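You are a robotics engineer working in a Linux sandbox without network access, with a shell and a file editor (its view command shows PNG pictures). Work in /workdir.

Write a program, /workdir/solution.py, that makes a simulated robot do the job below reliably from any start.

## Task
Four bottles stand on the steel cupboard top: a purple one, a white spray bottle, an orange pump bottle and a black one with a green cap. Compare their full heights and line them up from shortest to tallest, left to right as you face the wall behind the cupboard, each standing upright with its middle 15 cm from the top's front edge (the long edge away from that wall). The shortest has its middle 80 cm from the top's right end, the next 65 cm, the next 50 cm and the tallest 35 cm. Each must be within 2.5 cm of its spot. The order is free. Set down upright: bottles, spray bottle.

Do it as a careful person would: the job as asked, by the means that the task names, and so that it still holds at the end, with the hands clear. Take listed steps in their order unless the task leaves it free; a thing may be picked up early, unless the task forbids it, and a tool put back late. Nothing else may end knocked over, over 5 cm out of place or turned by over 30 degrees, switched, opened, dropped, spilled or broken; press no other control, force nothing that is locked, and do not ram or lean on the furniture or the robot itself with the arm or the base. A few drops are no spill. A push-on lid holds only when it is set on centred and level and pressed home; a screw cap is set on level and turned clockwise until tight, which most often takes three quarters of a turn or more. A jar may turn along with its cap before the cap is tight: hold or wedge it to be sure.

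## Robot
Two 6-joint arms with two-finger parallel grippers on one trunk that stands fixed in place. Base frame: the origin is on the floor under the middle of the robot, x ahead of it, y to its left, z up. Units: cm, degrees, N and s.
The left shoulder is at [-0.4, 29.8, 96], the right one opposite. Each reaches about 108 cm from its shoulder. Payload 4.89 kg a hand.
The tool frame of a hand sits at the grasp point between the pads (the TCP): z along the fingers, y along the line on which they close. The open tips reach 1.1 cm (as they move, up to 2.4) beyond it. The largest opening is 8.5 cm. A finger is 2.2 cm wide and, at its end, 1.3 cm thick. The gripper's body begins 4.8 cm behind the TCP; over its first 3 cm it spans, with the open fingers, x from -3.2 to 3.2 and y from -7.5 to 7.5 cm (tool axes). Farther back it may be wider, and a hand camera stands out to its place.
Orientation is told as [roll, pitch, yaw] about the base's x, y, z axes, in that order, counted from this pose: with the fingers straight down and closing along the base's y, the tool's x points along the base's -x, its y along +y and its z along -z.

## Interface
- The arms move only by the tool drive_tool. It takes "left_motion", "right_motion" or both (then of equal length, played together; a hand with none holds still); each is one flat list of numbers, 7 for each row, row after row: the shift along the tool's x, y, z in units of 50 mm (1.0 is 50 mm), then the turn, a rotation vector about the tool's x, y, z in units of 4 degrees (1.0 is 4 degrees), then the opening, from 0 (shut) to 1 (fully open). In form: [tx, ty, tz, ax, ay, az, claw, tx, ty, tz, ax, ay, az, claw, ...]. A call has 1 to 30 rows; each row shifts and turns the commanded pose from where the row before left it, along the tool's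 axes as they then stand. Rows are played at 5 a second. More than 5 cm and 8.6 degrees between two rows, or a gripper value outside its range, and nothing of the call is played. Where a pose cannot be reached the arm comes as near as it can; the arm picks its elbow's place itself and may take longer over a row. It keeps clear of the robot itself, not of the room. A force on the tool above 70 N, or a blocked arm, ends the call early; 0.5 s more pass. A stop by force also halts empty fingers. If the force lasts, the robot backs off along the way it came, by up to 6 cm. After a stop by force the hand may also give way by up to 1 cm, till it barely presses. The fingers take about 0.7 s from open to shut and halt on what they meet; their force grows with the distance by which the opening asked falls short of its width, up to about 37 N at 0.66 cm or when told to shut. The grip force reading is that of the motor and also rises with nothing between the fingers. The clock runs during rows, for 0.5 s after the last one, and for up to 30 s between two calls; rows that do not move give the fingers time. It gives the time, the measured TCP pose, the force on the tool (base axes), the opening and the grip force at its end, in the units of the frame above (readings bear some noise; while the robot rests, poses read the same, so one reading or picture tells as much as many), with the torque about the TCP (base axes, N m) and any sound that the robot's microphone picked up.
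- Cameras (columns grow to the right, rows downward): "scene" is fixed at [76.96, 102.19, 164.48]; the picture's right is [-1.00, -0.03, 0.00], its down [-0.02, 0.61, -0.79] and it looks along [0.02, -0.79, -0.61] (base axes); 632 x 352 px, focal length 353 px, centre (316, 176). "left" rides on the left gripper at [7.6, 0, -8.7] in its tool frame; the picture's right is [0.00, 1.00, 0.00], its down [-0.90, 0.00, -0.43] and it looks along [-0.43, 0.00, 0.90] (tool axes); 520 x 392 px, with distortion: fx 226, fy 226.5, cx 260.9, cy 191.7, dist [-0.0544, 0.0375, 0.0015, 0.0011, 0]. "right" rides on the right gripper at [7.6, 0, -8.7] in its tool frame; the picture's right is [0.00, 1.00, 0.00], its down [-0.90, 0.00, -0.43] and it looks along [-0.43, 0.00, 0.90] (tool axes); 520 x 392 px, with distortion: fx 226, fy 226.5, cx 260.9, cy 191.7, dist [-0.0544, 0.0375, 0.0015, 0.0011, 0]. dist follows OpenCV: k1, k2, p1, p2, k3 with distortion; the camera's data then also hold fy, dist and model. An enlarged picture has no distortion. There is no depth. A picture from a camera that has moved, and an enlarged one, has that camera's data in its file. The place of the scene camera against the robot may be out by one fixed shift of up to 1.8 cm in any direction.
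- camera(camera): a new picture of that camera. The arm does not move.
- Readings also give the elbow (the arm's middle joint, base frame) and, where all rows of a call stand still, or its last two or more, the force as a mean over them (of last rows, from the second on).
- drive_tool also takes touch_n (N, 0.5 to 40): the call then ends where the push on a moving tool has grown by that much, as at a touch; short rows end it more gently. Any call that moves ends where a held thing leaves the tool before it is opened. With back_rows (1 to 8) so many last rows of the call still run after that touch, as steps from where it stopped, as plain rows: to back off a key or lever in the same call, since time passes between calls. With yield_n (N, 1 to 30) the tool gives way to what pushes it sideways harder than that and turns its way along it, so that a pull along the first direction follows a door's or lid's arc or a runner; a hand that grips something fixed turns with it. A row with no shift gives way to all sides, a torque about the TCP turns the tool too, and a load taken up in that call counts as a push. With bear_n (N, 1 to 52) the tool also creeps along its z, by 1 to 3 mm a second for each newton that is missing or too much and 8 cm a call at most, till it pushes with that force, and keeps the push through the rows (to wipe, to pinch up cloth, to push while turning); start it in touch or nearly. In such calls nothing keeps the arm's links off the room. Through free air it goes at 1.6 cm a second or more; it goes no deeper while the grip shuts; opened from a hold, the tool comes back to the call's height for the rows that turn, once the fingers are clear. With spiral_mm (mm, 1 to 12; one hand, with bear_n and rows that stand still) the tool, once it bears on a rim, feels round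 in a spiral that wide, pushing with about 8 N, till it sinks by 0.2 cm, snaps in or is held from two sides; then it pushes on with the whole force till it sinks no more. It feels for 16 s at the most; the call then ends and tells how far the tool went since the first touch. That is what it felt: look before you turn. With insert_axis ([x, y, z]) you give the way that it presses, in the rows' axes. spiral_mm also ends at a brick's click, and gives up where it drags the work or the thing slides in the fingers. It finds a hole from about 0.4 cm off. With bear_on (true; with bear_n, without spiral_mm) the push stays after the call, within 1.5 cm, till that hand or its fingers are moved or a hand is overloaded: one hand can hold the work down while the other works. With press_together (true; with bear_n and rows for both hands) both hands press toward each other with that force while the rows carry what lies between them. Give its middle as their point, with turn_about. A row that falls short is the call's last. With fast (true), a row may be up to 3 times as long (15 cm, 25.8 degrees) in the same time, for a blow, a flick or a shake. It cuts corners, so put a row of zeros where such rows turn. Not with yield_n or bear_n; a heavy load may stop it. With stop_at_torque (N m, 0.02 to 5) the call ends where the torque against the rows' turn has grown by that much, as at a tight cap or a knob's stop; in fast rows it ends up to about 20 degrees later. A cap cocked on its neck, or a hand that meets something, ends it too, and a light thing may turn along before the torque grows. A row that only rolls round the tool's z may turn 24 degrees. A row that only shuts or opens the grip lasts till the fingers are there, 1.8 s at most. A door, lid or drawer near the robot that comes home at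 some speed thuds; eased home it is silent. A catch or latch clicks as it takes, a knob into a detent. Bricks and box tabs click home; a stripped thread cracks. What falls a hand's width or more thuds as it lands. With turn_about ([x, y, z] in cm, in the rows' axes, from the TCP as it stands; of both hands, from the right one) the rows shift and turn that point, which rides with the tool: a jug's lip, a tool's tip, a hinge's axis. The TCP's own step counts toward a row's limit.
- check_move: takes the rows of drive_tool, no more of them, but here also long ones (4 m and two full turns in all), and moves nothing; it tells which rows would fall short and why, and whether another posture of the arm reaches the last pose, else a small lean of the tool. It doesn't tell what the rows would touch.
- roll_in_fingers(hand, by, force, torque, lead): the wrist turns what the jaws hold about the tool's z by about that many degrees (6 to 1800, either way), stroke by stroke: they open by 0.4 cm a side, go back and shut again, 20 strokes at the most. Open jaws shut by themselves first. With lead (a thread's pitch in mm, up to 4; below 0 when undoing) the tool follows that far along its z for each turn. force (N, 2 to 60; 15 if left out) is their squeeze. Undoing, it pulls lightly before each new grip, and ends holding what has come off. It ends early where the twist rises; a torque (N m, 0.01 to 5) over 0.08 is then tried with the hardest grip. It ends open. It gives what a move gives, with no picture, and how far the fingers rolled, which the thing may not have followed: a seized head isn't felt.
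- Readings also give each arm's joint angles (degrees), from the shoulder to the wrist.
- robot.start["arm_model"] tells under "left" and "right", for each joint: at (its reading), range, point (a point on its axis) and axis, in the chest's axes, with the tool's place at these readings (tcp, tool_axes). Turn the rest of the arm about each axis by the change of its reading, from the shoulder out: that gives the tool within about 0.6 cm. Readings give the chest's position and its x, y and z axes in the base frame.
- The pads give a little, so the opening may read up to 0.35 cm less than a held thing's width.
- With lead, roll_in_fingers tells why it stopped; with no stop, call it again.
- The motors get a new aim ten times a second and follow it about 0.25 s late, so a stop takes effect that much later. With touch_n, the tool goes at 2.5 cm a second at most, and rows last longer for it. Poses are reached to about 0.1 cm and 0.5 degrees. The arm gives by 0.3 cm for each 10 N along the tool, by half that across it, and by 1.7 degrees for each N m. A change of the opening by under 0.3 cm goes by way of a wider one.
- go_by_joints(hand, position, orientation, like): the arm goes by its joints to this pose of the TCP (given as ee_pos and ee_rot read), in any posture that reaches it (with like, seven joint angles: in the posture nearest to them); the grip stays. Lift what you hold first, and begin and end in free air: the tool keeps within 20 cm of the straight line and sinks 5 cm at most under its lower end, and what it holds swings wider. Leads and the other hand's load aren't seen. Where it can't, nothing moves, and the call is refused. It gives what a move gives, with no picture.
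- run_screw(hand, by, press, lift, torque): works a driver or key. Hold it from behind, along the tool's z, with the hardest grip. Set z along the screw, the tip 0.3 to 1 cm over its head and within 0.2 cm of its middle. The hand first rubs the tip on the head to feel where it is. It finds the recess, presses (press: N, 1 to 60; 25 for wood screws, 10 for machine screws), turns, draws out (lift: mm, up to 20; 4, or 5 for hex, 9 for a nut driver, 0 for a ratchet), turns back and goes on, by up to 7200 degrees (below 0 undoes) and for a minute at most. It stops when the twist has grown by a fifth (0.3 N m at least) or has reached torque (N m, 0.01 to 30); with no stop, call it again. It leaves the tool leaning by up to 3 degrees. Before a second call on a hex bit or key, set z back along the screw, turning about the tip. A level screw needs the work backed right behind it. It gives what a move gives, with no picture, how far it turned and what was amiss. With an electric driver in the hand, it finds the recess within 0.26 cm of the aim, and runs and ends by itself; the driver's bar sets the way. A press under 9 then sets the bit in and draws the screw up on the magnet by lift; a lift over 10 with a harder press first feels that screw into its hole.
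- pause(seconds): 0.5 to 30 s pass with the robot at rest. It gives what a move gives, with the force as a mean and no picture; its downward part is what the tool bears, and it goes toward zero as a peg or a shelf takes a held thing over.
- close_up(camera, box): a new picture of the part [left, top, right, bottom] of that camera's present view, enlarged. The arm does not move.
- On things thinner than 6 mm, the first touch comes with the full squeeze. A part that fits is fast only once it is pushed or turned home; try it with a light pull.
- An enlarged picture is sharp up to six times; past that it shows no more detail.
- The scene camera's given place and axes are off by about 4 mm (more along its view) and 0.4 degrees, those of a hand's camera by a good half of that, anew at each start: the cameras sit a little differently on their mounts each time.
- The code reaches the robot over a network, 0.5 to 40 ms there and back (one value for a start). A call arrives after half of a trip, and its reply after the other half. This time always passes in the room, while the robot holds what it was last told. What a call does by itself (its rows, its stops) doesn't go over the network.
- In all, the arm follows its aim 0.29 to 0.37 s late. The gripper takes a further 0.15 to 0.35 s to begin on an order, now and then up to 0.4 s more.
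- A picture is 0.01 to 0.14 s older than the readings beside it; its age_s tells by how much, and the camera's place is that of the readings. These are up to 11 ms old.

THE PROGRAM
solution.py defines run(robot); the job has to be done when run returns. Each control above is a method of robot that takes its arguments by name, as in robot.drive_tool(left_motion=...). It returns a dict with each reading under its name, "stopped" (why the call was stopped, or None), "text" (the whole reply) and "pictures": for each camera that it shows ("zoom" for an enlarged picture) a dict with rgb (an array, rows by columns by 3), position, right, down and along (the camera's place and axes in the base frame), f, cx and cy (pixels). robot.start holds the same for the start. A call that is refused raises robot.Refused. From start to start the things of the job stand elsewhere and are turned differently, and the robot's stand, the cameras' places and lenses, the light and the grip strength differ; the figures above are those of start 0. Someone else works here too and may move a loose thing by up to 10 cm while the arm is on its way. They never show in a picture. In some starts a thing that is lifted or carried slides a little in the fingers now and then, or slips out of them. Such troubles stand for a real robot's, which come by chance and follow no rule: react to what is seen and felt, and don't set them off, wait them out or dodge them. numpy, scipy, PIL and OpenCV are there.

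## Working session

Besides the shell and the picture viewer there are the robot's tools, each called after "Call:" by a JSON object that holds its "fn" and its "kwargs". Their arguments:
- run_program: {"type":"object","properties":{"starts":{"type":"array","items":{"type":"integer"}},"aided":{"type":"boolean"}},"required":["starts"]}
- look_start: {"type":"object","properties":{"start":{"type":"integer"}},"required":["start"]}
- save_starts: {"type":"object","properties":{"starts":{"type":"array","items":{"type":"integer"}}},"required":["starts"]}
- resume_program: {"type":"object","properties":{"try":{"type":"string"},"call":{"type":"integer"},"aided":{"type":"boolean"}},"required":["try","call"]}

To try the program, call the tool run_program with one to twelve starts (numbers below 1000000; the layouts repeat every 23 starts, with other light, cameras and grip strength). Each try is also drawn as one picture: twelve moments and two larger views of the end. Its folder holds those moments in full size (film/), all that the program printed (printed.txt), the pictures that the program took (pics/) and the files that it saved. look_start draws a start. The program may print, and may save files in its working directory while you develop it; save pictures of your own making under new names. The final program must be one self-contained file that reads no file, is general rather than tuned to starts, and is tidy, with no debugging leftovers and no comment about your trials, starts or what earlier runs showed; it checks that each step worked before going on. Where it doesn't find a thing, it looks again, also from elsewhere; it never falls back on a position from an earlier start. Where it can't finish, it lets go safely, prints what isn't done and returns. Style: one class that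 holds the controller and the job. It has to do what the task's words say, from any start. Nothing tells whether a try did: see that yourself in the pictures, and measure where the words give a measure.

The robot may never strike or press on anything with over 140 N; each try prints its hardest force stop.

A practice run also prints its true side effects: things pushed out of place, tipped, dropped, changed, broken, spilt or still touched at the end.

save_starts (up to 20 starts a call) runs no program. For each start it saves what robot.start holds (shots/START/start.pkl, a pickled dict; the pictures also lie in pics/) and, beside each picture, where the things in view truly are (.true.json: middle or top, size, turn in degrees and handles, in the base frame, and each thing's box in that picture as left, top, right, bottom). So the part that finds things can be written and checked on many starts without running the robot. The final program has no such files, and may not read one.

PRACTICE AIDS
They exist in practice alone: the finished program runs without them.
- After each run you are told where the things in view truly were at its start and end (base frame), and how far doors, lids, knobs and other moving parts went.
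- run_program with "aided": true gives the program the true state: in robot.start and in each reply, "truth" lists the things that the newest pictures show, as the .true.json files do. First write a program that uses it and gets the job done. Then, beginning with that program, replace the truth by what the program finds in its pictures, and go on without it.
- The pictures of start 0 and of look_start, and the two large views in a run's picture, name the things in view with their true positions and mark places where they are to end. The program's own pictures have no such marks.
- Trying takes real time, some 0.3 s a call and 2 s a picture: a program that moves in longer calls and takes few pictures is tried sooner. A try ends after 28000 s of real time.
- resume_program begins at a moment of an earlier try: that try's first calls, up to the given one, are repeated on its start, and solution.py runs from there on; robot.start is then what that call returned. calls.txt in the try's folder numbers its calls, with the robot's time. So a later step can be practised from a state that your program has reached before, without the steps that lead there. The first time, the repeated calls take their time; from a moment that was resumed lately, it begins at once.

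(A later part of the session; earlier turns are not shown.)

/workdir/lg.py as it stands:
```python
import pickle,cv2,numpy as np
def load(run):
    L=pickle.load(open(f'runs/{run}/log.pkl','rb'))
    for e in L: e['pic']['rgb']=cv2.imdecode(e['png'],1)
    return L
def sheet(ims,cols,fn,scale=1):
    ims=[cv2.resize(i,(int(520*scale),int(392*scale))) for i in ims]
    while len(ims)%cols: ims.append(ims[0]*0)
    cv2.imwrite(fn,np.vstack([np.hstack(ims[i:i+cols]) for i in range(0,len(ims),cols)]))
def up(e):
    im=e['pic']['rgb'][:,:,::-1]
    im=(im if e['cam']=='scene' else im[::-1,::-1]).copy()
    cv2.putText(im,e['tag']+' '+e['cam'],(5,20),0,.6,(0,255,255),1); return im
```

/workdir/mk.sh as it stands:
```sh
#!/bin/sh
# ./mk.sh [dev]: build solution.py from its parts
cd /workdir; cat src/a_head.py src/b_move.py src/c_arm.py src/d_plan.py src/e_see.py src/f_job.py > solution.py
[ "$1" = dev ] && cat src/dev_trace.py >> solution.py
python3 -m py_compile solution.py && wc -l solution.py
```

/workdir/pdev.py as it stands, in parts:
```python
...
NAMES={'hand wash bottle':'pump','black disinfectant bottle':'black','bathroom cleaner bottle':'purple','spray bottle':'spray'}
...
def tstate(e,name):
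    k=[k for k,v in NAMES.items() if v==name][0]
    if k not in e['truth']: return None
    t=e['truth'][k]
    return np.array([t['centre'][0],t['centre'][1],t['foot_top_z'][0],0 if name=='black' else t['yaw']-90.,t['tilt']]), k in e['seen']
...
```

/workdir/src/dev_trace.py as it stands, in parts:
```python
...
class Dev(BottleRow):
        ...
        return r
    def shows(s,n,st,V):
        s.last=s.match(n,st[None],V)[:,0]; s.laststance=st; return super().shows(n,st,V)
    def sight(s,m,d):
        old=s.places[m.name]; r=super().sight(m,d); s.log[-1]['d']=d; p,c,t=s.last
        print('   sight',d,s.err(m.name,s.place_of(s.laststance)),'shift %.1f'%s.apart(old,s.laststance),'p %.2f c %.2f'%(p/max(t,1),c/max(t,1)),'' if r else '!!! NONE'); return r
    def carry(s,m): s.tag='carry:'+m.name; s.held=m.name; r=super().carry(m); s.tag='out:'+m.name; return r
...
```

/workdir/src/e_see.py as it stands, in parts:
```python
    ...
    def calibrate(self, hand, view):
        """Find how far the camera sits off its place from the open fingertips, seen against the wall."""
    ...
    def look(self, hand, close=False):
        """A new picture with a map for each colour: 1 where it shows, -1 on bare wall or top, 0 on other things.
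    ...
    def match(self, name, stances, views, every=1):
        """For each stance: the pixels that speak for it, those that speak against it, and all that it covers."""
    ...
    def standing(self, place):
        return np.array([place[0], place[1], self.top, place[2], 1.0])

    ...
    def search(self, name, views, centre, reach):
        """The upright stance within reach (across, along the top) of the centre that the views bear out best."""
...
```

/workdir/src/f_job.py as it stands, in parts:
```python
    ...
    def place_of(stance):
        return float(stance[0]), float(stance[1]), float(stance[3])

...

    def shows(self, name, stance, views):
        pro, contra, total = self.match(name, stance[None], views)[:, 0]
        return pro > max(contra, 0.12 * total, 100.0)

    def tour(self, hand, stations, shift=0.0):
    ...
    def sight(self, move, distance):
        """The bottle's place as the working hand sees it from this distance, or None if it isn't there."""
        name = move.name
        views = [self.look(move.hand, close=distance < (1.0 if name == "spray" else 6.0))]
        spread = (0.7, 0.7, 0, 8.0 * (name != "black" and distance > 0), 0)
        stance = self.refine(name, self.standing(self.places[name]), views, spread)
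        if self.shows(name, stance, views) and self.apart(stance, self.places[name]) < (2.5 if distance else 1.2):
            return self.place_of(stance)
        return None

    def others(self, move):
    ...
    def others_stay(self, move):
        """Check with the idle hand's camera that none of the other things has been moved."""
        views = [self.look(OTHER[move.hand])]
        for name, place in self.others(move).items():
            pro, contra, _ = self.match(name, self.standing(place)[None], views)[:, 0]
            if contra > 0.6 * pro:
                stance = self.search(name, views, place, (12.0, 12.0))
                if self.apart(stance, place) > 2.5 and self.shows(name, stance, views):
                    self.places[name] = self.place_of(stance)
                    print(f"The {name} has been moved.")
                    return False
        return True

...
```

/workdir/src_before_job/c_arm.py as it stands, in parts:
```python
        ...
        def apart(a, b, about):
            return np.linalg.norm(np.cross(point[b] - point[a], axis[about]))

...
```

```bash
cd /workdir; grep -v '^ *$' runs/012_start0/printed.txt | cut -c1-260 | head -70; echo; grep -v '^ *$' runs/012_start3/printed.txt | cut -c1-200 | head -90
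```

```text
  locate 6 ['purplee(0.1 -0.2 -2)', 'blacke(-0.0 -0.4 0)', 'spraye(-0.3 -0.0 -0)', 'pumpe(-0.2 -0.4 1)', 'sponge[105.9  39.6 -82.3]']
Heights: pump 16.5 cm, black 19.3 cm, purple 22.9 cm, spray 27.0 cm
STOCK top 90.0 corner [ 54.  -60.2] [ 0.  -0.2] ang -0.00 120.0 {'left': [0.11, 0.22, -0.33], 'right': [-0.1, -0.18, 0.04]} ['purplee(0.1 -0.2 -2)', 'blacke(-0.0 -0.4 0)', 'spraye(-0.3 -0.0 -0)', 'pumpe(-0.2 -0.4 1)', 'sponge[105.9  39.6 -82.3]']
MOVE t=34.0 pump left 38 0.0 22.0 cost 40 [ 89.7 -11.1   1.1] -> [69.  19.8  0. ]
   sight 22.0 e(-0.0 -0.1 -2) shift 0.4 p 0.81 c 0.04 
   sight 15.0 e(0.0 0.0 4) shift 0.1 p 0.79 c 0.04 
   sight 9.0 e(0.0 0.0 0) shift 0.0 p 0.72 c 0.06 
   sight 5.5 e(0.1 0.1 3) shift 0.1 p 0.37 c 0.01 
   sight 0.0 e(0.3 0.1 3) shift 0.2 p 0.15 c 0.02 
   hang -0.2 gap 7.7 Fz -0.4 true 0.0 e(0.1 -0.0 3)
   hang 1.4 gap 7.7 Fz -2.5 true 1.4 e(0.1 -0.0 2)
   down 1.49 [ 90.  -10.6] t 96.0
The pump bottle has slid in the fingers by 1.5 cm; gripping it anew.
   hang -0.2 gap 7.65 Fz 1.0 true 0.0 e(-0.0 0.1 2)
   hang -0.3 gap 7.65 Fz -2.2 true -0.1 e(-0.0 -0.0 2)
   hang 0.0 gap 7.65 Fz -1.4 true 0.1 e(0.0 0.1 2)
   hang 0.0 gap 7.65 Fz -3.2 true 0.1 e(-0.1 0.0 2)
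   down 3.54 [74.3 12.1] t 123.3
The pump bottle has slid in the fingers by 3.5 cm; gripping it anew.
   hang 0.0 gap 7.68 Fz 0.1 true 0.0 e(0.1 0.2 3)
   hang -0.1 gap 7.68 Fz -2.6 true -0.1 e(0.2 -0.0 3)
   down -0.01 [69.  19.8] t 139.9
   sight 22.0 e(-0.0 -0.1 1) shift 0.4 p 0.77 c 0.04 
  locate 2 ['purplee(0.2 -0.2 -4)', 'blacke(-0.4 -0.2 0)', 'spraye(-0.6 -0.2 9)', 'pumpe(0.0 -0.2 -2)', 'sponge[107.6  38.8  -0.2]']
MOVE t=153.5 spray right 3 -10.0 22.0 cost 45 [104.7 -14.3  -0.2] -> [ 69.  -25.2 -10. ]
   sight 22.0 e(0.5 -0.1 -8) shift 0.8 p 0.80 c 0.05 
   sight 15.0 e(0.3 -0.0 -10) shift 0.2 p 0.80 c 0.05 
   sight 9.0 e(0.4 -0.0 -4) shift 0.1 p 0.71 c 0.10 
   sight 5.5 e(0.2 0.0 -4) shift 0.2 p 0.70 c 0.13 
   sight 0.0 e(0.6 -0.1 -4) shift 0.4 p 0.07 c 0.01 !!! NONE
   !!! ABORT
  locate 2 ['purplee(0.3 -0.1 -4)', 'blacke(-0.3 -0.3 0)', 'spraye(-0.5 -0.2 10)', 'pumpe(0.1 -0.3 -3)', 'sponge[107.6  38.7  -1.9]']
MOVE t=204.1 spray right 3 -10.0 22.0 cost 45 [105.2 -14.3  -3.5] -> [ 69.  -25.2 -10. ]
   sight 22.0 e(0.5 -0.1 -7) shift 0.2 p 0.80 c 0.06 
   sight 15.0 e(0.4 0.0 -12) shift 0.1 p 0.79 c 0.05 
   sight 9.0 e(0.4 0.0 -11) shift 0.0 p 0.70 c 0.11 
   sight 5.5 e(0.6 -0.1 -3) shift 0.3 p 0.73 c 0.11 
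   sight 0.0 e(0.4 0.2 -3) shift 0.4 p 0.04 c 0.00 !!! NONE
   !!! ABORT
  locate 2 ['purplee(0.3 -0.2 -4)', 'blacke(-0.3 -0.3 0)', 'spraye(-0.5 -0.2 9)', 'pumpe(0.1 -0.3 -2)', 'sponge[107.7  38.9   1.9]']
MOVE t=251.7 spray right 3 0.0 22.0 cost 46 [105.6 -14.4  -2.7] -> [ 69.  -25.2   0. ]
   sight 22.0 e(0.3 0.1 -6) shift 0.4 p 0.81 c 0.04 
   sight 15.0 e(0.3 0.1 -4) shift 0.1 p 0.77 c 0.06 
   sight 9.0 e(0.3 0.2 -3) shift 0.0 p 0.61 c 0.14 
   sight 5.5 e(0.2 0.1 -4) shift 0.1 p 0.47 c 0.26 
   sight 0.0 e(0.1 0.2 -4) shift 0.2 p 0.05 c 0.00 !!! NONE
   !!! ABORT
  locate 2 ['purplee(0.3 -0.2 -4)', 'blacke(-0.4 -0.2 0)', 'spraye(-0.5 -0.2 10)', 'pumpe(0.1 -0.2 -3)', 'sponge[107.7  38.9   1.2]']
MOVE t=297.7 spray right 3 0.0 22.0 cost 46 [105.2 -14.2  -4. ] -> [ 69.  -25.2   0. ]
   sight 22.0 e(0.3 0.1 -4) shift 0.0 p 0.81 c 0.04 
   sight 15.0 e(0.2 0.1 -7) shift 0.1 p 0.79 c 0.06 
   sight 9.0 e(0.2 0.2 -2) shift 0.0 p 0.61 c 0.15 
   sight 5.5 e(0.2 0.2 -3) shift 0.0 p 0.48 c 0.24 
   sight 0.0 e(0.4 0.4 -3) shift 0.3 p 0.06 c 0.01 !!! NONE
   !!! ABORT
  locate 2 ['purplee(0.2 -0.2 -4)', 'blacke(-0.4 -0.2 0)', 'spraye(-0.5 -0.2 8)', 'pumpe(0.0 -0.3 -3)', 'sponge[107.5  38.8  -1. ]']
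MOVE t=343.8 spray right 3 10.0 22.0 cost 56 [105.2 -14.1  -2.8] -> [ 69.  -25.2   0. ]
   sight 22.0 e(0.3 0.2 -3) shift 0.1 p 0.85 c 0.04 
   sight 15.0 e(0.3 0.3 -1) shift 0.1 p 0.86 c 0.03 
   sight 9.0 e(0.3 0.3 -0) shift 0.0 p 0.71 c 0.05 
   sight 5.5 e(0.5 0.3 -8) shift 0.2 p 0.54 c 0.11 
   sight 0.0 e(0.2 0.4 -8) shift 0.3 p 0.04 c 0.00 !!! NONE
   !!! ABORT
  locate 2 ['purplee(0.3 -0.1 -4)', 'blacke(-0.4 -0.2 0)', 'spraye(-0.5 -0.2 8)', 'pumpe(0.1 -0.2 -3)', 'sponge[107.7  38.9   1.3]']
MOVE t=391.4 black right 32 0.0 22.0 cost 61 [ 86.9 -49.8   0. ] -> [69.   4.8  0. ]
   sight 22.0 e(0.4 -0.1 0) shift 0.5 p 0.37 c 0.04 
   sight 15.0 e(0.4 -0.0 0) shift 0.0 p 0.38 c 0.04 
   sight 9.0 e(0.3 -0.0 0) shift 0.1 p 0.41 c 0.03 
   sight 5.5 e(0.6 0.0 0) shift 0.2 p 0.42 c 0.02 
   sight 0.0 e(0.3 0.0 0) shift 0.3 p 0.47 c 0.02 

  locate 6 ['purplee(-0.0 0.1 0)', 'blacke(-0.0 -0.0 0)', 'spraye(-0.4 0.3 1)', 'pumpe(-0.1 0.1 2)', 'sponge[ 102.    45.5 -173. ]']
Heights: pump 16.4 cm, black 19.2 cm, purple 23.3 cm, spray 26.9 cm
STOCK top 90.0 corner [ 54.3 -59.8] [0.3 0.2] ang -0.00 119.75 {'left': [-0.4, -0.12, 0.08], 'right': [-0.04, -0.32, -0.24]} ['purplee(-0.0 0.1 0)', 'blacke(-0.0 -0.0 0)', 'spraye(-0.4 0.3 1)', 'pumpe
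MOVE t=32.5 black right 32 0.0 22.0 cost 34 [ 71.4 -29.    0. ] -> [69.3  5.2  0. ]
   sight 22.0 e(0.3 0.1 0) shift 0.3 p 0.49 c 0.02 
   sight 15.0 e(0.3 0.0 0) shift 0.1 p 0.51 c 0.01 
   sight 9.0 e(0.3 0.0 0) shift 0.0 p 0.55 c 0.01 
   sight 5.5 e(0.2 0.0 0) shift 0.1 p 0.58 c 0.01 
   sight 0.0 e(0.1 0.0 0) shift 0.1 p 0.54 c 0.01 
   hang 0.1 gap 3.06 Fz 1.1 true 0.0 e(0.2 0.0 0)
   hang 0.2 gap 3.06 Fz -5.3 true 0.0 e(0.3 -0.1 0)
   hang 0.1 gap 3.06 Fz -5.8 true 0.1 e(0.3 0.0 0)
   hang 0.1 gap 3.06 Fz -4.3 true 0.0 e(0.4 -0.1 0)
   down -0.01 [69.3  5.2] t 109.8
   sight 22.0 e(0.3 -0.0 0) shift 0.0 p 0.49 c 0.02 
  locate 2 ['purplee(-0.1 0.0 -1)', 'blacke(0.1 0.1 0)', 'spraye(-0.6 0.2 16)', 'pumpe(-0.1 0.0 2)', 'sponge[102.   45.6  13.2]']
MOVE t=123.2 purple right 32 10.0 22.0 cost 58 [  85.8    0.2 -179.9] -> [ 69.3 -47.8  10. ]
   sight 22.0 e(0.1 0.0 -0) shift 0.1 p 0.87 c 0.01 
   sight 15.0 e(0.1 0.1 -1) shift 0.0 p 0.88 c 0.02 
   sight 9.0 e(-0.0 0.0 -3) shift 0.1 p 0.89 c 0.02 
   sight 5.5 e(0.1 0.0 -1) shift 0.1 p 0.56 c 0.01 
   sight 0.0 e(0.1 0.0 -1) shift 0.0 p 0.63 c 0.01 
   hang 0.0 gap 3.49 Fz -0.4 true 0.0 e(0.1 0.0 -1)
   hang 2.3 gap 3.49 Fz -6.1 true 2.2 e(0.4 0.2 -1)
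   down 2.04 [85.9  0.1] t 164.7
The purple bottle has slid in the fingers by 2.0 cm; gripping it anew.
   hang 0.0 gap 3.48 Fz 0.5 true 0.0 e(0.3 0.1 0)
   hang 0.2 gap 3.47 Fz -5.5 true 0.1 e(0.4 0.1 0)
The pump has been moved.
   down 0.09 [ 81.7 -11.8] t 183.7
  locate 2 ['purplee(-0.0 0.1 0)', 'blacke(0.0 0.1 0)', 'spraye(-0.5 0.3 12)', 'pumpe(-0.0 0.1 1)', 'sponge[101.9  45.6  13.6]']
MOVE t=196.3 purple right 32 0.0 22.0 cost 42 [  81.7  -11.8 -180.8] -> [ 69.3 -47.8   0. ]
   sight 22.0 e(-0.0 0.0 -2) shift 0.3 p 0.87 c 0.01 
   sight 15.0 e(0.0 0.0 -2) shift 0.1 p 0.87 c 0.02 
   sight 9.0 e(-0.1 0.0 -4) shift 0.2 p 0.82 c 0.05 
   sight 5.5 e(0.1 0.0 -0) shift 0.2 p 0.55 c 0.01 
   sight 0.0 e(0.1 0.0 -0) shift 0.0 p 0.62 c 0.01 
   hang 0.0 gap 3.51 Fz 0.2 true 0.0 e(0.1 0.0 -0)
   hang 0.0 gap 3.51 Fz -5.8 true 0.0 e(0.1 0.0 -0)
   hang -0.1 gap 3.51 Fz -6.1 true -0.1 e(0.1 -0.1 -0)
   hang -0.1 gap 3.51 Fz -5.7 true -0.1 e(0.1 -0.0 -0)
   down -0.01 [ 69.3 -47.8] t 254.5
   sight 22.0 e(0.2 0.0 -1) shift 0.1 p 0.88 c 0.01 
  locate 2 ['purplee(0.1 0.1 2)', 'blacke(0.1 0.1 0)', 'spraye(-0.6 0.3 10)', 'pumpe(-0.1 0.1 3)', 'sponge[101.9  45.6  13.1]']
MOVE t=267.7 pump right 38 0.0 22.0 cost 109 [ 88.3 -19.9   1.3] -> [69.3 20.2  0. ]
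   sight 22.0 e(0.1 -0.1 5) shift 0.2 p 0.76 c 0.06 
   sight 15.0 e(0.1 -0.0 5) shift 0.1 p 0.76 c 0.06 
   sight 9.0 e(0.0 0.0 -0) shift 0.1 p 0.55 c 0.20 
   sight 5.5 e(0.0 -0.0 8) shift 0.0 p 0.36 c 0.02 
   sight 0.0 e(0.5 -0.2 8) shift 0.5 p 0.08 c 0.01 !!! NONE
   !!! ABORT
  locate 2 ['purplee(0.0 0.1 1)', 'blacke(0.1 0.1 0)', 'spraye(-0.6 0.3 11)', 'pumpe(-0.1 0.0 2)', 'sponge[101.9  45.5  13.3]']
MOVE t=308.9 pump right 38 0.0 22.0 cost 118 [ 88.3 -20.    7.9] -> [69.3 20.2  0. ]
   sight 22.0 e(0.1 -0.0 5) shift 0.0 p 0.76 c 0.06 
   sight 15.0 e(0.2 -0.0 5) shift 0.1 p 0.76 c 0.06 
   sight 9.0 e(-0.0 -0.0 6) shift 0.2 p 0.55 c 0.19 
   sight 5.5 e(0.0 0.0 8) shift 0.0 p 0.36 c 0.02 
   sight 0.0 e(0.3 -0.1 8) shift 0.3 p 0.09 c 0.01 !!! NONE
   !!! ABORT
  locate 2 ['purplee(0.1 0.1 1)', 'blacke(0.1 0.1 0)', 'spraye(-0.6 0.3 10)', 'pumpe(-0.1 0.0 3)', 'sponge[102.   45.6  14.9]']
MOVE t=352.5 pump right 38 -10.0 22.0 cost 129 [ 88.3 -20.    8.4] -> [ 69.3  20.2 -10. ]
   sight 22.0 e(0.2 -0.0 3) shift 0.2 p 0.74 c 0.06 
   sight 15.0 e(0.2 -0.1 4) shift 0.0 p 0.75 c 0.06 
   sight 9.0 e(0.1 -0.1 5) shift 0.2 p 0.62 c 0.18 
   sight 5.5 e(0.1 -0.0 2) shift 0.1 p 0.37 c 0.01 
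   sight 0.0 e(0.3 0.1 2) shift 0.2 p 0.09 c 0.01 !!! NONE
   !!! ABORT
  locate 2 ['purplee(0.1 0.1 2)', 'blacke(0.0 0.1 0)', 'spraye(-0.7 0.3 12)', 'pumpe(-0.1 0.0 2)', 'sponge[102.   45.6  12.8]']
MOVE t=395.5 pump right 38 -10.0 22.0 cost 133 [ 88.4 -20.    1.5] -> [ 69.3  20.2 -10. ]
   sight 22.0 e(0.0 -0.0 3) shift 0.1 p 0.73 c 0.06 
   sight 15.0 e(0.3 -0.0 3) shift 0.3 p 0.75 c 0.07 
   sight 9.0 e(0.0 0.0 0) shift 0.3 p 0.62 c 0.19 
   sight 5.5 e(0.1 -0.0 2) shift 0.1 p 0.37 c 0.01 
   sight 0.0 e(0.2 -0.0 2) shift 0.1 p 0.08 c 0.00 !!! NONE
   !!! ABORT
  locate 2 ['purplee(0.1 0.0 1)', 'blacke(0.0 0.1 0)', 'spraye(-0.6 0.3 11)', 'pumpe(-0.0 0.0 2)', 'sponge[102.   45.6  13. ]']
MOVE t=438.1 pump right 38 -20.0 22.0 cost 155 [ 88.4 -20.    2.2] -> [ 69.3  20.2 -10. ]
   sight 22.0 e(0.1 -0.1 1) shift 0.1 p 0.75 c 0.05 
   sight 15.0 e(0.0 -0.1 2) shift 0.1 p 0.77 c 0.05 
   sight 9.0 e(0.1 -0.0 -1) shift 0.1 p 0.73 c 0.10 
   sight 5.5 e(0.1 -0.0 1) shift 0.1 p 0.39 c 0.01 
   sight 0.0 e(0.4 -0.1 1) shift 0.3 p 0.13 c 0.00 
   hang -0.2 gap 7.6 Fz 1.7 true 0.0 e(0.1 -0.1 -0)
   hang 0.0 gap 7.6 Fz -3.8 true 0.2 e(0.0 -0.0 -0)
   hang -0.1 gap 7.6 Fz -2.3 true 0.1 e(0.1 -0.0 0)
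   hang 0.0 gap 7.6 Fz -2.6 true 0.0 e(0.2 -0.0 -0)
   hang -0.1 gap 7.6 Fz -2.1 true 0.1 e(0.1 -0.0 -0)
   hang -0.1 gap 7.6 Fz -2.7 true 0.1 e(0.1 -0.0 -0)
   hang 0.0 gap 7.6 Fz -2.4 true 0.1 e(0.2 -0.1 -0)
   hang -0.1 gap 7.6 Fz -2.3 true 0.1 e(0.1 -0.0 -0)
```

```bash
cd /workdir && grep -h SUMMARY runs/012_*/printed.txt; grep -c 'has been moved' runs/012_*/printed.txt; cat > h2.py <<'E'
import numpy as np, pickle, time, sys, glob, os, cv2
from lg import load
from pdev import tstate, NAMES
np.set_printoptions(suppress=True,precision=2,linewidth=170)
def build():
    g={}; exec(compile(''.join(open(f'src/{p}.py').read() for p in ('a_head','b_move','c_arm','d_plan','e_see','f_job')),'sol','exec'),g); return g
class R: pass
def make(g,L):
    r=R(); r.start=pickle.load(open('shots/0/start.pkl','rb')); b=g['BottleRow'](r)
    t=[e for e in L if 'steel cupboard top' in e['truth']]
    if t:
        t=t[0]['truth']['steel cupboard top']['top']; b.corner=np.array([t[0]-30.2,t[1]-60]); b.length=120.
    for c in ('left','right'):
        es=[e for e in L if e['tag'] in('survey','stock') and e['cam']==c]; b.calibrate(c,es[0]['pic']); view(b,es[es[0]['tag']=='stock'])
    return b
def view(b,e,close=False):
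    b.pose={h:p.copy() for h,p in e['pose'].items()}; b.picture=lambda hand:e['pic']; return b.look(e['cam'],close)
def idle(e): return abs(abs(e['pose'][e['cam']][1])-52)<.1 and abs(e['pose'][e['cam']][0]-50)<.1
E
cat > t_idle.py <<'E'
from h2 import *
g=build(); rng=np.random.default_rng(0); A=[]
for r in sys.argv[1:]:
    L=load(r); b=make(g,L)
    for i,e in enumerate(L):
        if not idle(e) or e['tag']=='survey': continue
        v=view(b,e); tgt=e['tag'].partition(':')[2]
        for n,p in e['places'].items():
            if n==tgt: continue
            pro,con,tot=b.match(n,b.standing(p)[None],[v])[:,0]; A.append([n=='sponge',pro,con,tot])
            if con>.45*pro:
                s=b.search(n,[v],p,(12,12)); q=b.match(n,s[None],[v])[:,0]
                print(r,i,e['tag'],n,np.round([pro,con,tot]),'d %.1f'%b.apart(s,p),np.round(q))
print(len(A))
E
OMP_NUM_THREADS=1 python3 t_idle.py 012_start0 012_start3 | tail -60
```

```text
SUMMARY t 1029.0 pics 285 ['pumpe(0.3 -0.1 0)', 'blacke(0.3 0.2 0)', 'purplee(-28.2 -58.9 0)', 'spraye(-36.0 -10.9 0)']
SUMMARY t 1048.9 pics 303 ['pumpe(0.1 -0.1 -11)', 'blacke(0.3 -0.0 0)', 'purplee(0.2 38.0 1)', 'spraye(-34.4 -20.1 -4)']
runs/012_start0/printed.txt:0
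runs/012_start3/printed.txt:1
012_start0 205 in:spray sponge [231. 111. 504.] d 2.2 [252.  55. 605.]
012_start0 207 in:spray sponge [234. 110. 504.] d 2.4 [247.  51. 607.]
012_start0 209 in:spray sponge [231. 111. 504.] d 2.2 [253.  53. 605.]
012_start0 211 in:spray sponge [232. 110. 504.] d 2.4 [247.  51. 607.]
012_start0 215 in:spray sponge [234. 112. 508.] d 2.2 [243.  51. 602.]
012_start0 216 in:spray sponge [235. 111. 508.] d 2.7 [239.  49. 612.]
012_start0 218 in:spray sponge [233. 111. 508.] d 2.3 [253.  50. 612.]
012_start0 220 in:spray sponge [233. 109. 508.] d 2.2 [254.  47. 609.]
012_start0 222 in:spray sponge [236. 109. 508.] d 2.5 [249.  43. 613.]
012_start0 224 in:spray sponge [235. 110. 508.] d 2.4 [247.  42. 610.]
012_start0 228 in:spray sponge [232. 116. 504.] d 1.9 [216.  73. 588.]
012_start0 229 in:spray sponge [233. 113. 504.] d 2.2 [254.  55. 606.]
012_start0 231 in:spray sponge [233. 114. 504.] d 2.2 [252.  55. 604.]
012_start0 233 in:spray sponge [235. 113. 504.] d 2.3 [251.  52. 605.]
012_start0 237 in:spray sponge [229. 119. 503.] d 1.9 [252.  58. 596.]
012_start0 238 in:spray sponge [233. 114. 503.] d 2.9 [218.  59. 596.]
012_start0 240 in:spray sponge [230. 114. 503.] d 2.9 [224.  55. 605.]
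012_start0 242 in:spray sponge [233. 115. 503.] d 2.4 [231.  55. 592.]
012_start0 246 in:spray sponge [234. 112. 503.] d 3.0 [223.  53. 604.]
012_start0 247 in:spray sponge [233. 111. 503.] d 2.5 [240.  56. 606.]
012_start0 249 in:spray sponge [235. 109. 503.] d 2.5 [242.  52. 605.]
012_start0 251 in:spray sponge [234. 108. 503.] d 2.4 [249.  52. 605.]
012_start0 253 in:spray sponge [234. 109. 503.] d 2.8 [231.  49. 608.]
012_start0 255 in:spray sponge [235. 107. 503.] d 2.6 [242.  48. 607.]
012_start0 259 in:spray sponge [234. 113. 508.] d 2.5 [226.  56. 597.]
012_start0 260 in:spray sponge [237. 111. 508.] d 2.5 [249.  55. 611.]
012_start0 262 in:spray sponge [235. 113. 508.] d 2.5 [244.  55. 609.]
012_start0 264 in:spray sponge [236. 111. 508.] d 2.7 [233.  51. 607.]
012_start0 266 in:spray sponge [237. 111. 508.] d 2.3 [252.  53. 609.]
012_start0 268 in:spray sponge [237. 108. 508.] d 2.0 [263.  52. 606.]
012_start0 272 in:spray sponge [236. 114. 505.] d 3.0 [221.  56. 602.]
012_start0 273 in:spray sponge [233. 115. 505.] d 2.6 [241.  57. 608.]
012_start0 275 in:spray sponge [233. 117. 505.] d 1.1 [232. 102. 496.]
012_start0 277 in:spray sponge [234. 114. 505.] d 3.1 [218.  51. 604.]
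012_start0 279 in:spray sponge [231. 115. 505.] d 2.6 [236.  53. 610.]
012_start0 281 in:spray sponge [234. 113. 505.] d 2.9 [230.  48. 611.]
012_start3 22 carry:black pump [233. 118. 599.] d 0.2 [232. 111. 570.]
012_start3 24 carry:black spray [ 584.  268. 1175.] d 2.2 [544. 100. 902.]
012_start3 29 in:purple spray [ 576.  279. 1171.] d 1.7 [554. 103. 894.]
012_start3 36 in:purple spray [ 560.  279. 1171.] d 1.9 [524. 107. 894.]
012_start3 38 in:purple spray [ 543.  293. 1171.] d 2.1 [505. 108. 884.]
012_start3 41 carry:purple spray [ 496.  321. 1172.] d 2.3 [459. 124. 869.]
012_start3 44 carry:purple spray [ 516.  317. 1172.] d 2.3 [477. 118. 870.]
012_start3 46 carry:purple pump [  7.  36. 596.] d 11.0 [147.  33. 723.]
012_start3 49 in:purple pump [  3.  56. 601.] d 11.3 [ 83.  30. 710.]
012_start3 50 in:purple pump [  2.  59. 600.] d 11.5 [ 85.  34. 724.]
012_start3 52 in:purple pump [  1.  51. 600.] d 11.2 [ 80.  34. 751.]
012_start3 54 in:purple pump [  2.  59. 601.] d 11.6 [ 55.  41. 781.]
012_start3 56 in:purple pump [  1.  70. 600.] d 11.7 [ 23.  49. 788.]
012_start3 58 in:purple pump [  1.  66. 601.] d 0.1 [  0.  43. 496.]
012_start3 61 carry:purple pump [  1.  58. 601.] d 16.9 [ 18.  38. 400.]
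012_start3 77 in:pump purple [  62.   28. 1212.] d 0.1 [  60.   18. 1063.]
012_start3 127 in:pump purple [  37.   26. 1198.] d 0.2 [  37.   16. 1046.]
012_start3 146 carry:pump black [ 438.  275. 1906.] d 0.4 [ 445.  234. 1933.]
012_start3 204 in:spray purple [   0.    6. 1200.] d 7.5 [   8.    0. 1437.]
012_start3 217 in:spray purple [   0.    8. 1202.] d 8.1 [  13.    0. 1673.]
012_start3 230 in:spray purple [  11.   31. 1206.] d 4.7 [  10.    5. 1561.]
012_start3 269 in:spray purple [  14.   32. 1204.] d 5.6 [   8.    5. 1253.]
012_start3 291 in:spray purple [   2.    9. 1215.] d 10.2 [   1.    0. 1506.]
1036
```

```bash
cd /workdir && cat > t_idle2.py <<'E'
from h2 import *
import collections
g=build(); rng=np.random.default_rng(0); A=collections.defaultdict(list)
for r in sys.argv[1:]:
    L=load(r); b=make(g,L)
    for i,e in enumerate(L):
        if not idle(e) or e['tag']=='survey' or ('places' in e and i%4): continue
        v=view(b,e); tgt=e['tag'].partition(':')[2]
        for n in g['BOTTLES']:
            t=tstate(e,n)
            if n==tgt or t is None or t[0][4]>3 or t[0][2]>90.3: continue
            t=t[0]
            for d in (0.7,3,5,8):
                a=rng.uniform(0,6.3); pro,con,tot=b.match(n,b.standing((t[0]+d*np.cos(a),t[1]+d*np.sin(a),t[3]))[None],[v])[:,0]
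                A[n,d].append([con>max(k*pro,s*tot,30) for k,s in ((1,.3),(1,.2),(.7,.25),(.6,.2))])
for k in sorted(A): print(k,len(A[k]),np.mean(A[k],0))
E
OMP_NUM_THREADS=1 python3 t_idle2.py $(ls runs | grep -E '^01[12]')
```

```text
('black', 0.7) 238 [0.03 0.04 0.04 0.08]
('black', 3) 238 [0.5  0.61 0.57 0.69]
('black', 5) 238 [0.73 0.88 0.82 0.89]
('black', 8) 238 [0.83 0.92 0.88 0.92]
('pump', 0.7) 241 [0.01 0.03 0.05 0.06]
('pump', 3) 241 [0.61 0.68 0.77 0.83]
('pump', 5) 241 [0.81 0.86 0.85 0.88]
('pump', 8) 241 [0.86 0.89 0.88 0.9 ]
('purple', 0.7) 250 [0.   0.01 0.   0.01]
('purple', 3) 250 [0.39 0.46 0.52 0.61]
('purple', 5) 250 [0.72 0.77 0.8  0.85]
('purple', 8) 250 [0.86 0.88 0.9  0.92]
('spray', 0.7) 197 [0.01 0.02 0.06 0.15]
('spray', 3) 197 [0.47 0.47 0.65 0.71]
('spray', 5) 197 [0.7  0.71 0.8  0.83]
('spray', 8) 197 [0.87 0.88 0.92 0.96]
```

```bash
cd /workdir && python3 - <<'E'
def sub(path, old, new):
    s=open(path).read(); assert s.count(old)==1, (path, old); open(path,'w').write(s.replace(old,new))
F='src/f_job.py'
sub(F,'''    def shows(self, name, stance, views):
        pro, contra, total = self.match(name, stance[None], views)[:, 0]
        return pro > max(contra, 0.12 * total, 100.0)
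''','''    def shows(self, name, stance, views, share=0.12):
        """Whether the views bear the stance out, with at least this share of the thing to be seen."""
        pro, contra, total = self.match(name, stance[None], views)[:, 0]
        return pro > max(contra, share * total, 100.0)
''')
sub(F,'''        if self.shows(name, stance, views) and self.apart(stance, self.places[name]) < (2.5 if distance else 1.2):
            return self.place_of(stance)
        return None
''','''        near_enough = self.apart(stance, self.places[name]) < (2.5 if distance else 1.2)
        return self.place_of(stance) if near_enough and self.shows(name, stance, views, 0.1 if distance else 0.0) else None
''')
sub(F,'''            pro, contra, _ = self.match(name, self.standing(place)[None], views)[:, 0]
            if contra > 0.6 * pro:
''','''            pro, contra, total = self.match(name, self.standing(place)[None], views)[:, 0]
            if contra > max(0.7 * pro, 0.22 * total):
''')
sub(F,'self.apart(stance, place) > 2.5 and','self.apart(stance, place) > 3.0 and')
sub('src/dev_trace.py','def shows(s,n,st,V):','def shows(s,n,st,V,*a):')
sub('src/dev_trace.py','super().shows(n,st,V)','super().shows(n,st,V,*a)')
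sub('src/dev_trace.py',"'p %.2f c %.2f'%(p/max(t,1),c/max(t,1))","'p %.2f c %.2f pro %.0f'%(p/max(t,1),c/max(t,1),p)")
E
cat > t_idle3.py <<'E'
from h2 import *
from types import SimpleNamespace as NS
g=build(); rng=np.random.default_rng(0); k=0
for r in sys.argv[1:]:
    L=load(r); b=make(g,L)
    for i,e in enumerate(L):
        if not idle(e) or e['tag']=='survey' or ('places' in e and i%2): continue
        tgt=e['tag'].partition(':')[2]
        if 'places' in e: b.places=dict(e['places'])
        else:
            b.places={n:tuple(tstate(e,n)[0][[0,1,3]]+[*rng.normal(size=2)*.4,0]) for n in g['BOTTLES'] if tstate(e,n)[0][2]<90.3 and tstate(e,n)[0][4]<3}
            if not tgt: tgt=L[i-1]['tag'].partition(':')[2]
        b.pose={h:p.copy() for h,p in e['pose'].items()}; b.picture=lambda hand:e['pic']; k+=1
        if not b.others_stay(NS(name=tgt,hand=g['OTHER'][e['cam']])): print(r,i,e['tag'])
print(k)
E
OMP_NUM_THREADS=1 python3 t_idle3.py $(ls runs | grep -E '^01[12]'); ./mk.sh dev
```

```text
The pump has been moved.
011_start13 56 restcarry:spray
The pump has been moved.
011_start14 52 restcarry:black
The spray has been moved.
011_start14 61 restcarry:black
The spray has been moved.
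011_start14 95 restcarry:pump
The pump has been moved.
011_start16 48 restcarry:spray
The pump has been moved.
011_start7 97 restcarry:spray
339
983 solution.py
```

Call:
{"fn": "run_program", "kwargs": {"starts": [0,3,5,16,1,19], "aided": true}}

```text
start 0: the program ran to its end; ended at 390 s after 238 calls; force stops 0; side effects: none; picture: runs/013_start0/film.png
truly, at the start (base frame, cm): hand wash bottle middle [89.9, -10.7, 96.8], turned 90.0 degrees; steel cupboard top top [84.2, 0.0, 90.0], turned -90.0 degrees; black disinfectant bottle middle [86.9, -49.4, 99.5], turned 140.0 degrees; bathroom cleaner bottle middle [97.2, 48.6, 101.5], turned 90.0 degrees; spray bottle middle [105.0, -14.3, 103.5], turned 90.0 degrees; hand wash bottle pump middle [89.9, -11.7, 105.8], slid to -0.0 (shut 0.0, open 1.3)
truly, at the end (base frame, cm): hand wash bottle middle [69.0, 19.7, 96.8], turned 90.0 degrees; steel cupboard top top [84.2, 0.0, 90.0], turned -90.0 degrees; black disinfectant bottle middle [68.7, 4.8, 99.5], turned 136.0 degrees; bathroom cleaner bottle middle [69.0, -10.3, 101.5], turned 90.0 degrees; spray bottle middle [68.8, -25.4, 103.5], turned 90.0 degrees; spray bottle trigger middle [68.8, -29.0, 112.5], turned to -0.0 degrees (shut 0.0, open 20.0); bottle cap middle [69.0, -10.3, 111.6], turned 90.0 degrees; hand wash bottle pump middle [69.0, 18.7, 105.8], slid to -0.0 (shut 0.0, open 1.3); bottle cap middle [68.7, 4.8, 108.4], turned 136.0 degrees
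truly, parts that move: hand wash bottle pump slides from 0 (shut) to 13 (open) mm: -0 at the start, -0 to -0 on the way, -0 at the end; spray bottle trigger turns from 0 (shut) to 20 (open) degrees: -0 at the start, -0 to -0 on the way, -0 at the end; left steel cupboard sliding door slides from 0 (shut) to 440 (open) mm: 0 at the start, 0 to 0 on the way, 0 at the end

start 3: the program ran to its end; ended at 505 s after 339 calls; force stops 0; side effects: none; picture: runs/013_start3/film.png
truly, at the start (base frame, cm): hand wash bottle middle [88.3, -20.0, 96.8], turned 90.0 degrees; steel cupboard top top [84.2, 0.0, 90.0], turned -90.0 degrees; black disinfectant bottle middle [71.4, -29.0, 99.5], turned -64.0 degrees; bathroom cleaner bottle middle [85.8, 0.1, 101.5], turned 90.0 degrees; spray bottle middle [103.6, -4.5, 103.5], turned 90.0 degrees; bottle cap middle [71.4, -29.0, 108.4], turned -64.0 degrees
truly, at the end (base frame, cm): hand wash bottle middle [69.7, 20.2, 96.8], turned 95.0 degrees; steel cupboard top top [84.2, 0.0, 90.0], turned -90.0 degrees; black disinfectant bottle middle [69.3, 5.2, 99.5], turned -64.0 degrees; bathroom cleaner bottle middle [69.0, -9.5, 101.5], turned 90.0 degrees; spray bottle middle [69.0, -24.9, 103.5], turned 80.0 degrees; spray bottle trigger middle [68.3, -28.5, 112.5], turned to -0.0 degrees (shut 0.0, open 20.0); bottle cap middle [69.0, -9.5, 111.6], turned 90.0 degrees; hand wash bottle pump middle [69.8, 19.3, 105.8], slid to -0.0 (shut 0.0, open 1.3); bottle cap middle [69.3, 5.2, 108.4], turned -64.0 degrees
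truly, parts that move: hand wash bottle pump slides from 0 (shut) to 13 (open) mm: -0 at the start, -0 to -0 on the way, -0 at the end; spray bottle trigger turns from 0 (shut) to 20 (open) degrees: -0 at the start, -0 to -0 on the way, -0 at the end; left steel cupboard sliding door slides from 0 (shut) to 440 (open) mm: 0 at the start, 0 to 0 on the way, 0 at the end

start 5: the program ran to its end; ended at 368 s after 236 calls; force stops 0; side effects: none; picture: runs/013_start5/film.png
truly, at the start (base frame, cm): hand wash bottle middle [66.8, -21.3, 96.8], turned 90.0 degrees; steel cupboard top top [84.2, 5.0, 90.0], turned -90.0 degrees; black disinfectant bottle middle [95.6, -31.7, 99.5], turned 62.0 degrees; bathroom cleaner bottle middle [80.2, 29.0, 101.5], turned 90.0 degrees; spray bottle middle [82.5, -17.4, 103.5], turned 90.0 degrees; hand wash bottle pump middle [66.8, -22.3, 105.8], slid to -0.0 (shut 0.0, open 1.3); bottle cap middle [80.2, 29.0, 111.6], turned 90.0 degrees
truly, at the end (base frame, cm): hand wash bottle middle [68.8, 25.0, 96.8], turned 89.0 degrees; steel cupboard top top [84.2, 5.0, 90.0], turned -90.0 degrees; black disinfectant bottle middle [68.7, 10.0, 99.5], turned 62.0 degrees; bathroom cleaner bottle middle [69.3, -4.9, 101.5], turned 90.0 degrees; spray bottle middle [69.2, -20.3, 103.5], turned 90.0 degrees; spray bottle trigger middle [69.2, -24.0, 112.5], turned to -0.0 degrees (shut 0.0, open 20.0); hand wash bottle pump middle [68.7, 24.0, 105.8], slid to -0.0 (shut 0.0, open 1.3); bottle cap middle [68.7, 10.0, 108.4], turned 62.0 degrees; bottle cap middle [69.3, -4.9, 111.6], turned 90.0 degrees
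truly, parts that move: hand wash bottle pump slides from 0 (shut) to 13 (open) mm: -0 at the start, -0 to -0 on the way, -0 at the end; spray bottle trigger turns from 0 (shut) to 20 (open) degrees: -0 at the start, -0 to -0 on the way, -0 at the end; right steel cupboard sliding door slides from 0 (shut) to 440 (open) mm: 0 at the start, 0 to 0 on the way, 0 at the end; left steel cupboard sliding door slides from 0 (shut) to 440 (open) mm: 0 at the start, 0 to 0 on the way, 0 at the end

start 16: the program ran to its end; ended at 602 s after 392 calls; force stops 0; side effects: none; picture: runs/013_start16/film.png
truly, at the start (base frame, cm): hand wash bottle middle [81.8, -22.0, 96.8], turned 90.0 degrees; steel cupboard top top [89.2, 0.0, 90.0], turned -90.0 degrees; black disinfectant bottle middle [98.8, -8.2, 99.5], turned -66.0 degrees; bathroom cleaner bottle middle [103.0, 36.2, 101.5], turned 90.0 degrees; spray bottle middle [96.1, 30.0, 103.5], turned 90.0 degrees
truly, at the end (base frame, cm): hand wash bottle middle [74.0, 19.6, 96.8], turned 85.0 degrees; steel cupboard top top [89.2, 0.0, 90.0], turned -90.0 degrees; black disinfectant bottle middle [74.1, 4.7, 99.5], turned -66.0 degrees; bathroom cleaner bottle middle [74.3, -10.4, 101.5], turned 90.0 degrees; spray bottle middle [74.0, -25.5, 103.5], turned 101.0 degrees; spray bottle trigger middle [74.7, -29.1, 112.5], turned to -0.0 degrees (shut 0.0, open 20.0); bottle cap middle [74.3, -10.4, 111.6], turned 90.0 degrees; hand wash bottle pump middle [73.9, 18.7, 105.8], slid to -0.0 (shut 0.0, open 1.3); bottle cap middle [74.1, 4.7, 108.4], turned -66.0 degrees
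truly, parts that move: hand wash bottle pump slides from 0 (shut) to 13 (open) mm: -0 at the start, -0 to -0 on the way, -0 at the end; spray bottle trigger turns from 0 (shut) to 20 (open) degrees: -0 at the start, -0 to -0 on the way, -0 at the end; left steel cupboard sliding door slides from 0 (shut) to 440 (open) mm: 0 at the start, 0 to 0 on the way, 0 at the end

start 1: the program ran to its end; ended at 586 s after 226 calls; force stops 0; side effects: none; picture: runs/013_start1/film.png
truly, at the start (base frame, cm): hand wash bottle middle [94.2, -1.9, 96.8], turned 90.0 degrees; steel cupboard top top [84.2, 5.0, 90.0], turned -90.0 degrees; black disinfectant bottle middle [87.0, -32.5, 99.5], turned 51.0 degrees; bathroom cleaner bottle middle [109.5, 26.1, 101.5], turned 90.0 degrees; spray bottle middle [98.5, 21.9, 103.5], turned 90.0 degrees; bottle cap middle [87.0, -32.5, 108.4], turned 51.0 degrees; spray bottle trigger middle [98.5, 18.3, 112.5], turned to -0.0 degrees (shut 0.0, open 20.0)
truly, at the end (base frame, cm): hand wash bottle middle [94.2, -1.9, 96.8], turned 90.0 degrees; steel cupboard top top [84.2, 5.0, 90.0], turned -90.0 degrees; black disinfectant bottle middle [87.0, -32.5, 99.5], turned 51.0 degrees; bathroom cleaner bottle middle [109.5, 26.1, 101.5], turned 90.0 degrees; spray bottle middle [98.5, 21.9, 103.5], turned 90.0 degrees
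truly, parts that move: spray bottle trigger turns from 0 (shut) to 20 (open) degrees: -0 at the start, -0 to -0 on the way, -0 at the end; hand wash bottle pump slides from 0 (shut) to 13 (open) mm: -0 at the start, -0 to -0 on the way, -0 at the end

start 19: the program ran to its end; ended at 411 s after 262 calls; force stops 0; side effects: none; picture: runs/013_start19/film.png
truly, at the start (base frame, cm): hand wash bottle middle [74.2, -22.9, 96.8], turned 90.0 degrees; steel cupboard top top [89.2, 5.0, 90.0], turned -90.0 degrees; black disinfectant bottle middle [88.0, -42.1, 99.5], turned 164.0 degrees; bathroom cleaner bottle middle [107.9, 30.2, 101.5], turned 90.0 degrees; spray bottle middle [93.2, 15.0, 103.5], turned 90.0 degrees; hand wash bottle pump middle [74.2, -23.9, 105.8], slid to -0.0 (shut 0.0, open 1.3); bottle cap middle [88.0, -42.1, 108.4], turned 164.0 degrees; spray bottle trigger middle [93.2, 11.4, 112.5], turned to -0.0 degrees (shut 0.0, open 20.0)
truly, at the end (base frame, cm): hand wash bottle middle [74.0, 24.9, 96.8], turned 87.0 degrees; steel cupboard top top [89.2, 5.0, 90.0], turned -90.0 degrees; black disinfectant bottle middle [73.8, 10.1, 99.5], turned 160.0 degrees; bathroom cleaner bottle middle [74.0, -5.0, 101.5], turned 90.0 degrees; spray bottle middle [73.7, -20.4, 103.5], turned 90.0 degrees; spray bottle trigger middle [73.8, -24.0, 112.5], turned to -0.0 degrees (shut 0.0, open 20.0); hand wash bottle pump middle [73.9, 23.9, 105.8], slid to -0.0 (shut 0.0, open 1.3); bottle cap middle [73.8, 10.1, 108.4], turned 160.0 degrees; bottle cap middle [74.0, -5.0, 111.6], turned 90.0 degrees
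truly, parts that move: hand wash bottle pump slides from 0 (shut) to 13 (open) mm: -0 at the start, -0 to -0 on the way, -0 at the end; spray bottle trigger turns from 0 (shut) to 20 (open) degrees: -0 at the start, -0 to -0 on the way, -0 at the end; right steel cupboard sliding door slides from 0 (shut) to 440 (open) mm: 0 at the start, 0 to 0 on the way, 0 at the end; left steel cupboard sliding door slides from 0 (shut) to 440 (open) mm: 0 at the start, 0 to 0 on the way, 0 at the end
```

```bash
cd /workdir; grep -v '^ *$' runs/013_start1/printed.txt | cut -c1-260 | head -24; echo; grep -E '!!!|The |SUMM|Not|Stopped' runs/013_start{0,3,5,16,19}/printed.txt | cut -c10-220
```

```text
  locate 6 ['purplee(-0.1 -0.0 -1)', 'blacke(0.1 -0.1 0)', 'spraye(-0.4 0.2 -1)', 'pumpe(-0.1 0.0 -2)', 'sponge[105.8  55.5  13.9]']
Heights: pump 16.4 cm, black 18.7 cm, purple 23.2 cm, spray 26.8 cm
STOCK top 90.0 corner [ 54.3 -55.2] [ 0.3 -0.2] ang -0.00 120.25 {'left': [-0.02, -0.06, 0.4], 'right': [0.09, -0.13, -0.14]} ['purplee(-0.1 -0.0 -1)', 'blacke(0.1 -0.1 0)', 'spraye(-0.4 0.2 -1)', 'pumpe(-0.1 0.0 -2)', 'sponge[105.8  55.5  13.9]']
MOVE t=33.7 spray left 3 -10.0 22.0 cost 58 [98.1 22.1 -1.5] -> [ 69.3 -20.2 -10. ]
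   sight 22.0 e(0.3 0.2 -2) shift 0.8 p 0.85 c 0.03 pro 11090 
   sight 15.0 e(0.3 0.2 -3) shift 0.1 p 0.87 c 0.03 pro 16443 
   sight 9.0 e(0.4 0.1 -2) shift 0.1 p 0.87 c 0.03 pro 24507 
   sight 5.5 e(0.5 0.1 -2) shift 0.1 p 0.81 c 0.05 pro 31464 
The purple has been moved.
   !!! ABORT
  locate 2 ['purplee(-4.3 -1.7 13)', 'blacke(0.4 -0.2 0)', 'spraye(-0.0 0.3 -3)', 'pumpe(0.2 -0.1 -2)', 'sponge[ 105.8   55.5 -162.8]']
MOVE t=96.2 spray left 3 10.0 22.0 cost 113 [99.  22.  -2.4] -> [ 69.3 -20.2   0. ]
The purple has been moved.
   !!! ABORT
  locate 2 ['purplee(-4.2 -1.7 14)', 'blacke(0.4 -0.2 0)', 'spraye(-0.0 0.3 -4)', 'pumpe(0.2 -0.1 -3)', 'sponge[ 105.7   55.5 -162.7]']
MOVE t=121.4 spray left 3 10.0 22.0 cost 106 [99.  22.  -2.4] -> [ 69.3 -20.2   0. ]
The purple has been moved.
   !!! ABORT
  locate 2 ['purplee(-4.1 -1.7 15)', 'blacke(0.5 -0.2 0)', 'spraye(0.1 0.3 -2)', 'pumpe(0.2 -0.1 -1)', 'sponge[ 105.8   55.5 -163.4]']
MOVE t=147.1 spray left 3 0.0 22.0 cost 99 [99.  22.  -2.4] -> [ 69.3 -20.2   0. ]
The purple has been moved.
   !!! ABORT
  locate 2 ['purplee(-4.5 -1.8 14)', 'blacke(0.4 -0.2 0)', 'spraye(-0.1 0.2 -3)', 'pumpe(0.2 -0.1 -2)', 'sponge[ 105.8   55.5 -162.2]']
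MOVE t=172.3 spray left 3 0.0 22.0 cost 159 [99.  22.  -2.4] -> [ 69.3 -20.2   0. ]

start0/printed.txt:The bottles stand in their row.
start0/printed.txt:SUMMARY t 389.8 pics 104 ['pumpe(0.0 0.1 0)', 'blacke(0.3 -0.0 0)', 'purplee(0.0 0.1 0)', 'spraye(0.2 0.1 0)']
start3/printed.txt:The pump bottle has slid in the fingers by 2.4 cm; gripping it anew.
start3/printed.txt:The pump bottle has slid in the fingers by 1.4 cm; gripping it anew.
start3/printed.txt:The purple bottle has slipped out of the fingers.
start3/printed.txt:   !!! STOP out:purple stopped in row 4 (right hand): the held thing left the tool; the commanded pose is now the measured one
start3/printed.txt:   !!! SHORT out:purple [ 49.4 -32.3 122.   32.    0.    0. ] [ 58.8 -32.3 116.   32.3   0.    0. ]
start3/printed.txt:The bottles stand in their row.
start3/printed.txt:SUMMARY t 504.9 pics 145 ['pumpe(-0.4 0.1 -5)', 'blacke(0.0 0.0 0)', 'purplee(0.3 -0.2 0)', 'spraye(0.3 0.1 10)']
start5/printed.txt:The bottles stand in their row.
start5/printed.txt:SUMMARY t 367.5 pics 104 ['pumpe(0.2 0.0 1)', 'blacke(0.3 0.0 0)', 'purplee(-0.2 -0.1 0)', 'spraye(-0.2 0.3 0)']
start16/printed.txt:The pump bottle has slid in the fingers by 3.6 cm; gripping it anew.
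start16/printed.txt:The pump has been moved.
start16/printed.txt:The sponge has been moved.
start16/printed.txt:The sponge has been moved.
start16/printed.txt:   !!! ABORT
start16/printed.txt:The sponge has been moved.
start16/printed.txt:   !!! ABORT
start16/printed.txt:The purple bottle has slid in the fingers by 3.7 cm; gripping it anew.
start16/printed.txt:The bottles stand in their row.
start16/printed.txt:SUMMARY t 602.0 pics 160 ['pumpe(-0.0 0.1 5)', 'blacke(-0.1 -0.0 0)', 'purplee(-0.2 0.1 0)', 'spraye(0.2 0.2 -11)']
start19/printed.txt:The pump bottle has slid in the fingers by 3.6 cm; gripping it anew.
start19/printed.txt:The black bottle has slid in the fingers by 0.3 cm; gripping it anew.
start19/printed.txt:The bottles stand in their row.
start19/printed.txt:SUMMARY t 411.3 pics 114 ['pumpe(0.0 0.1 3)', 'blacke(0.2 -0.1 0)', 'purplee(0.0 0.0 0)', 'spraye(0.3 0.4 0)']
```

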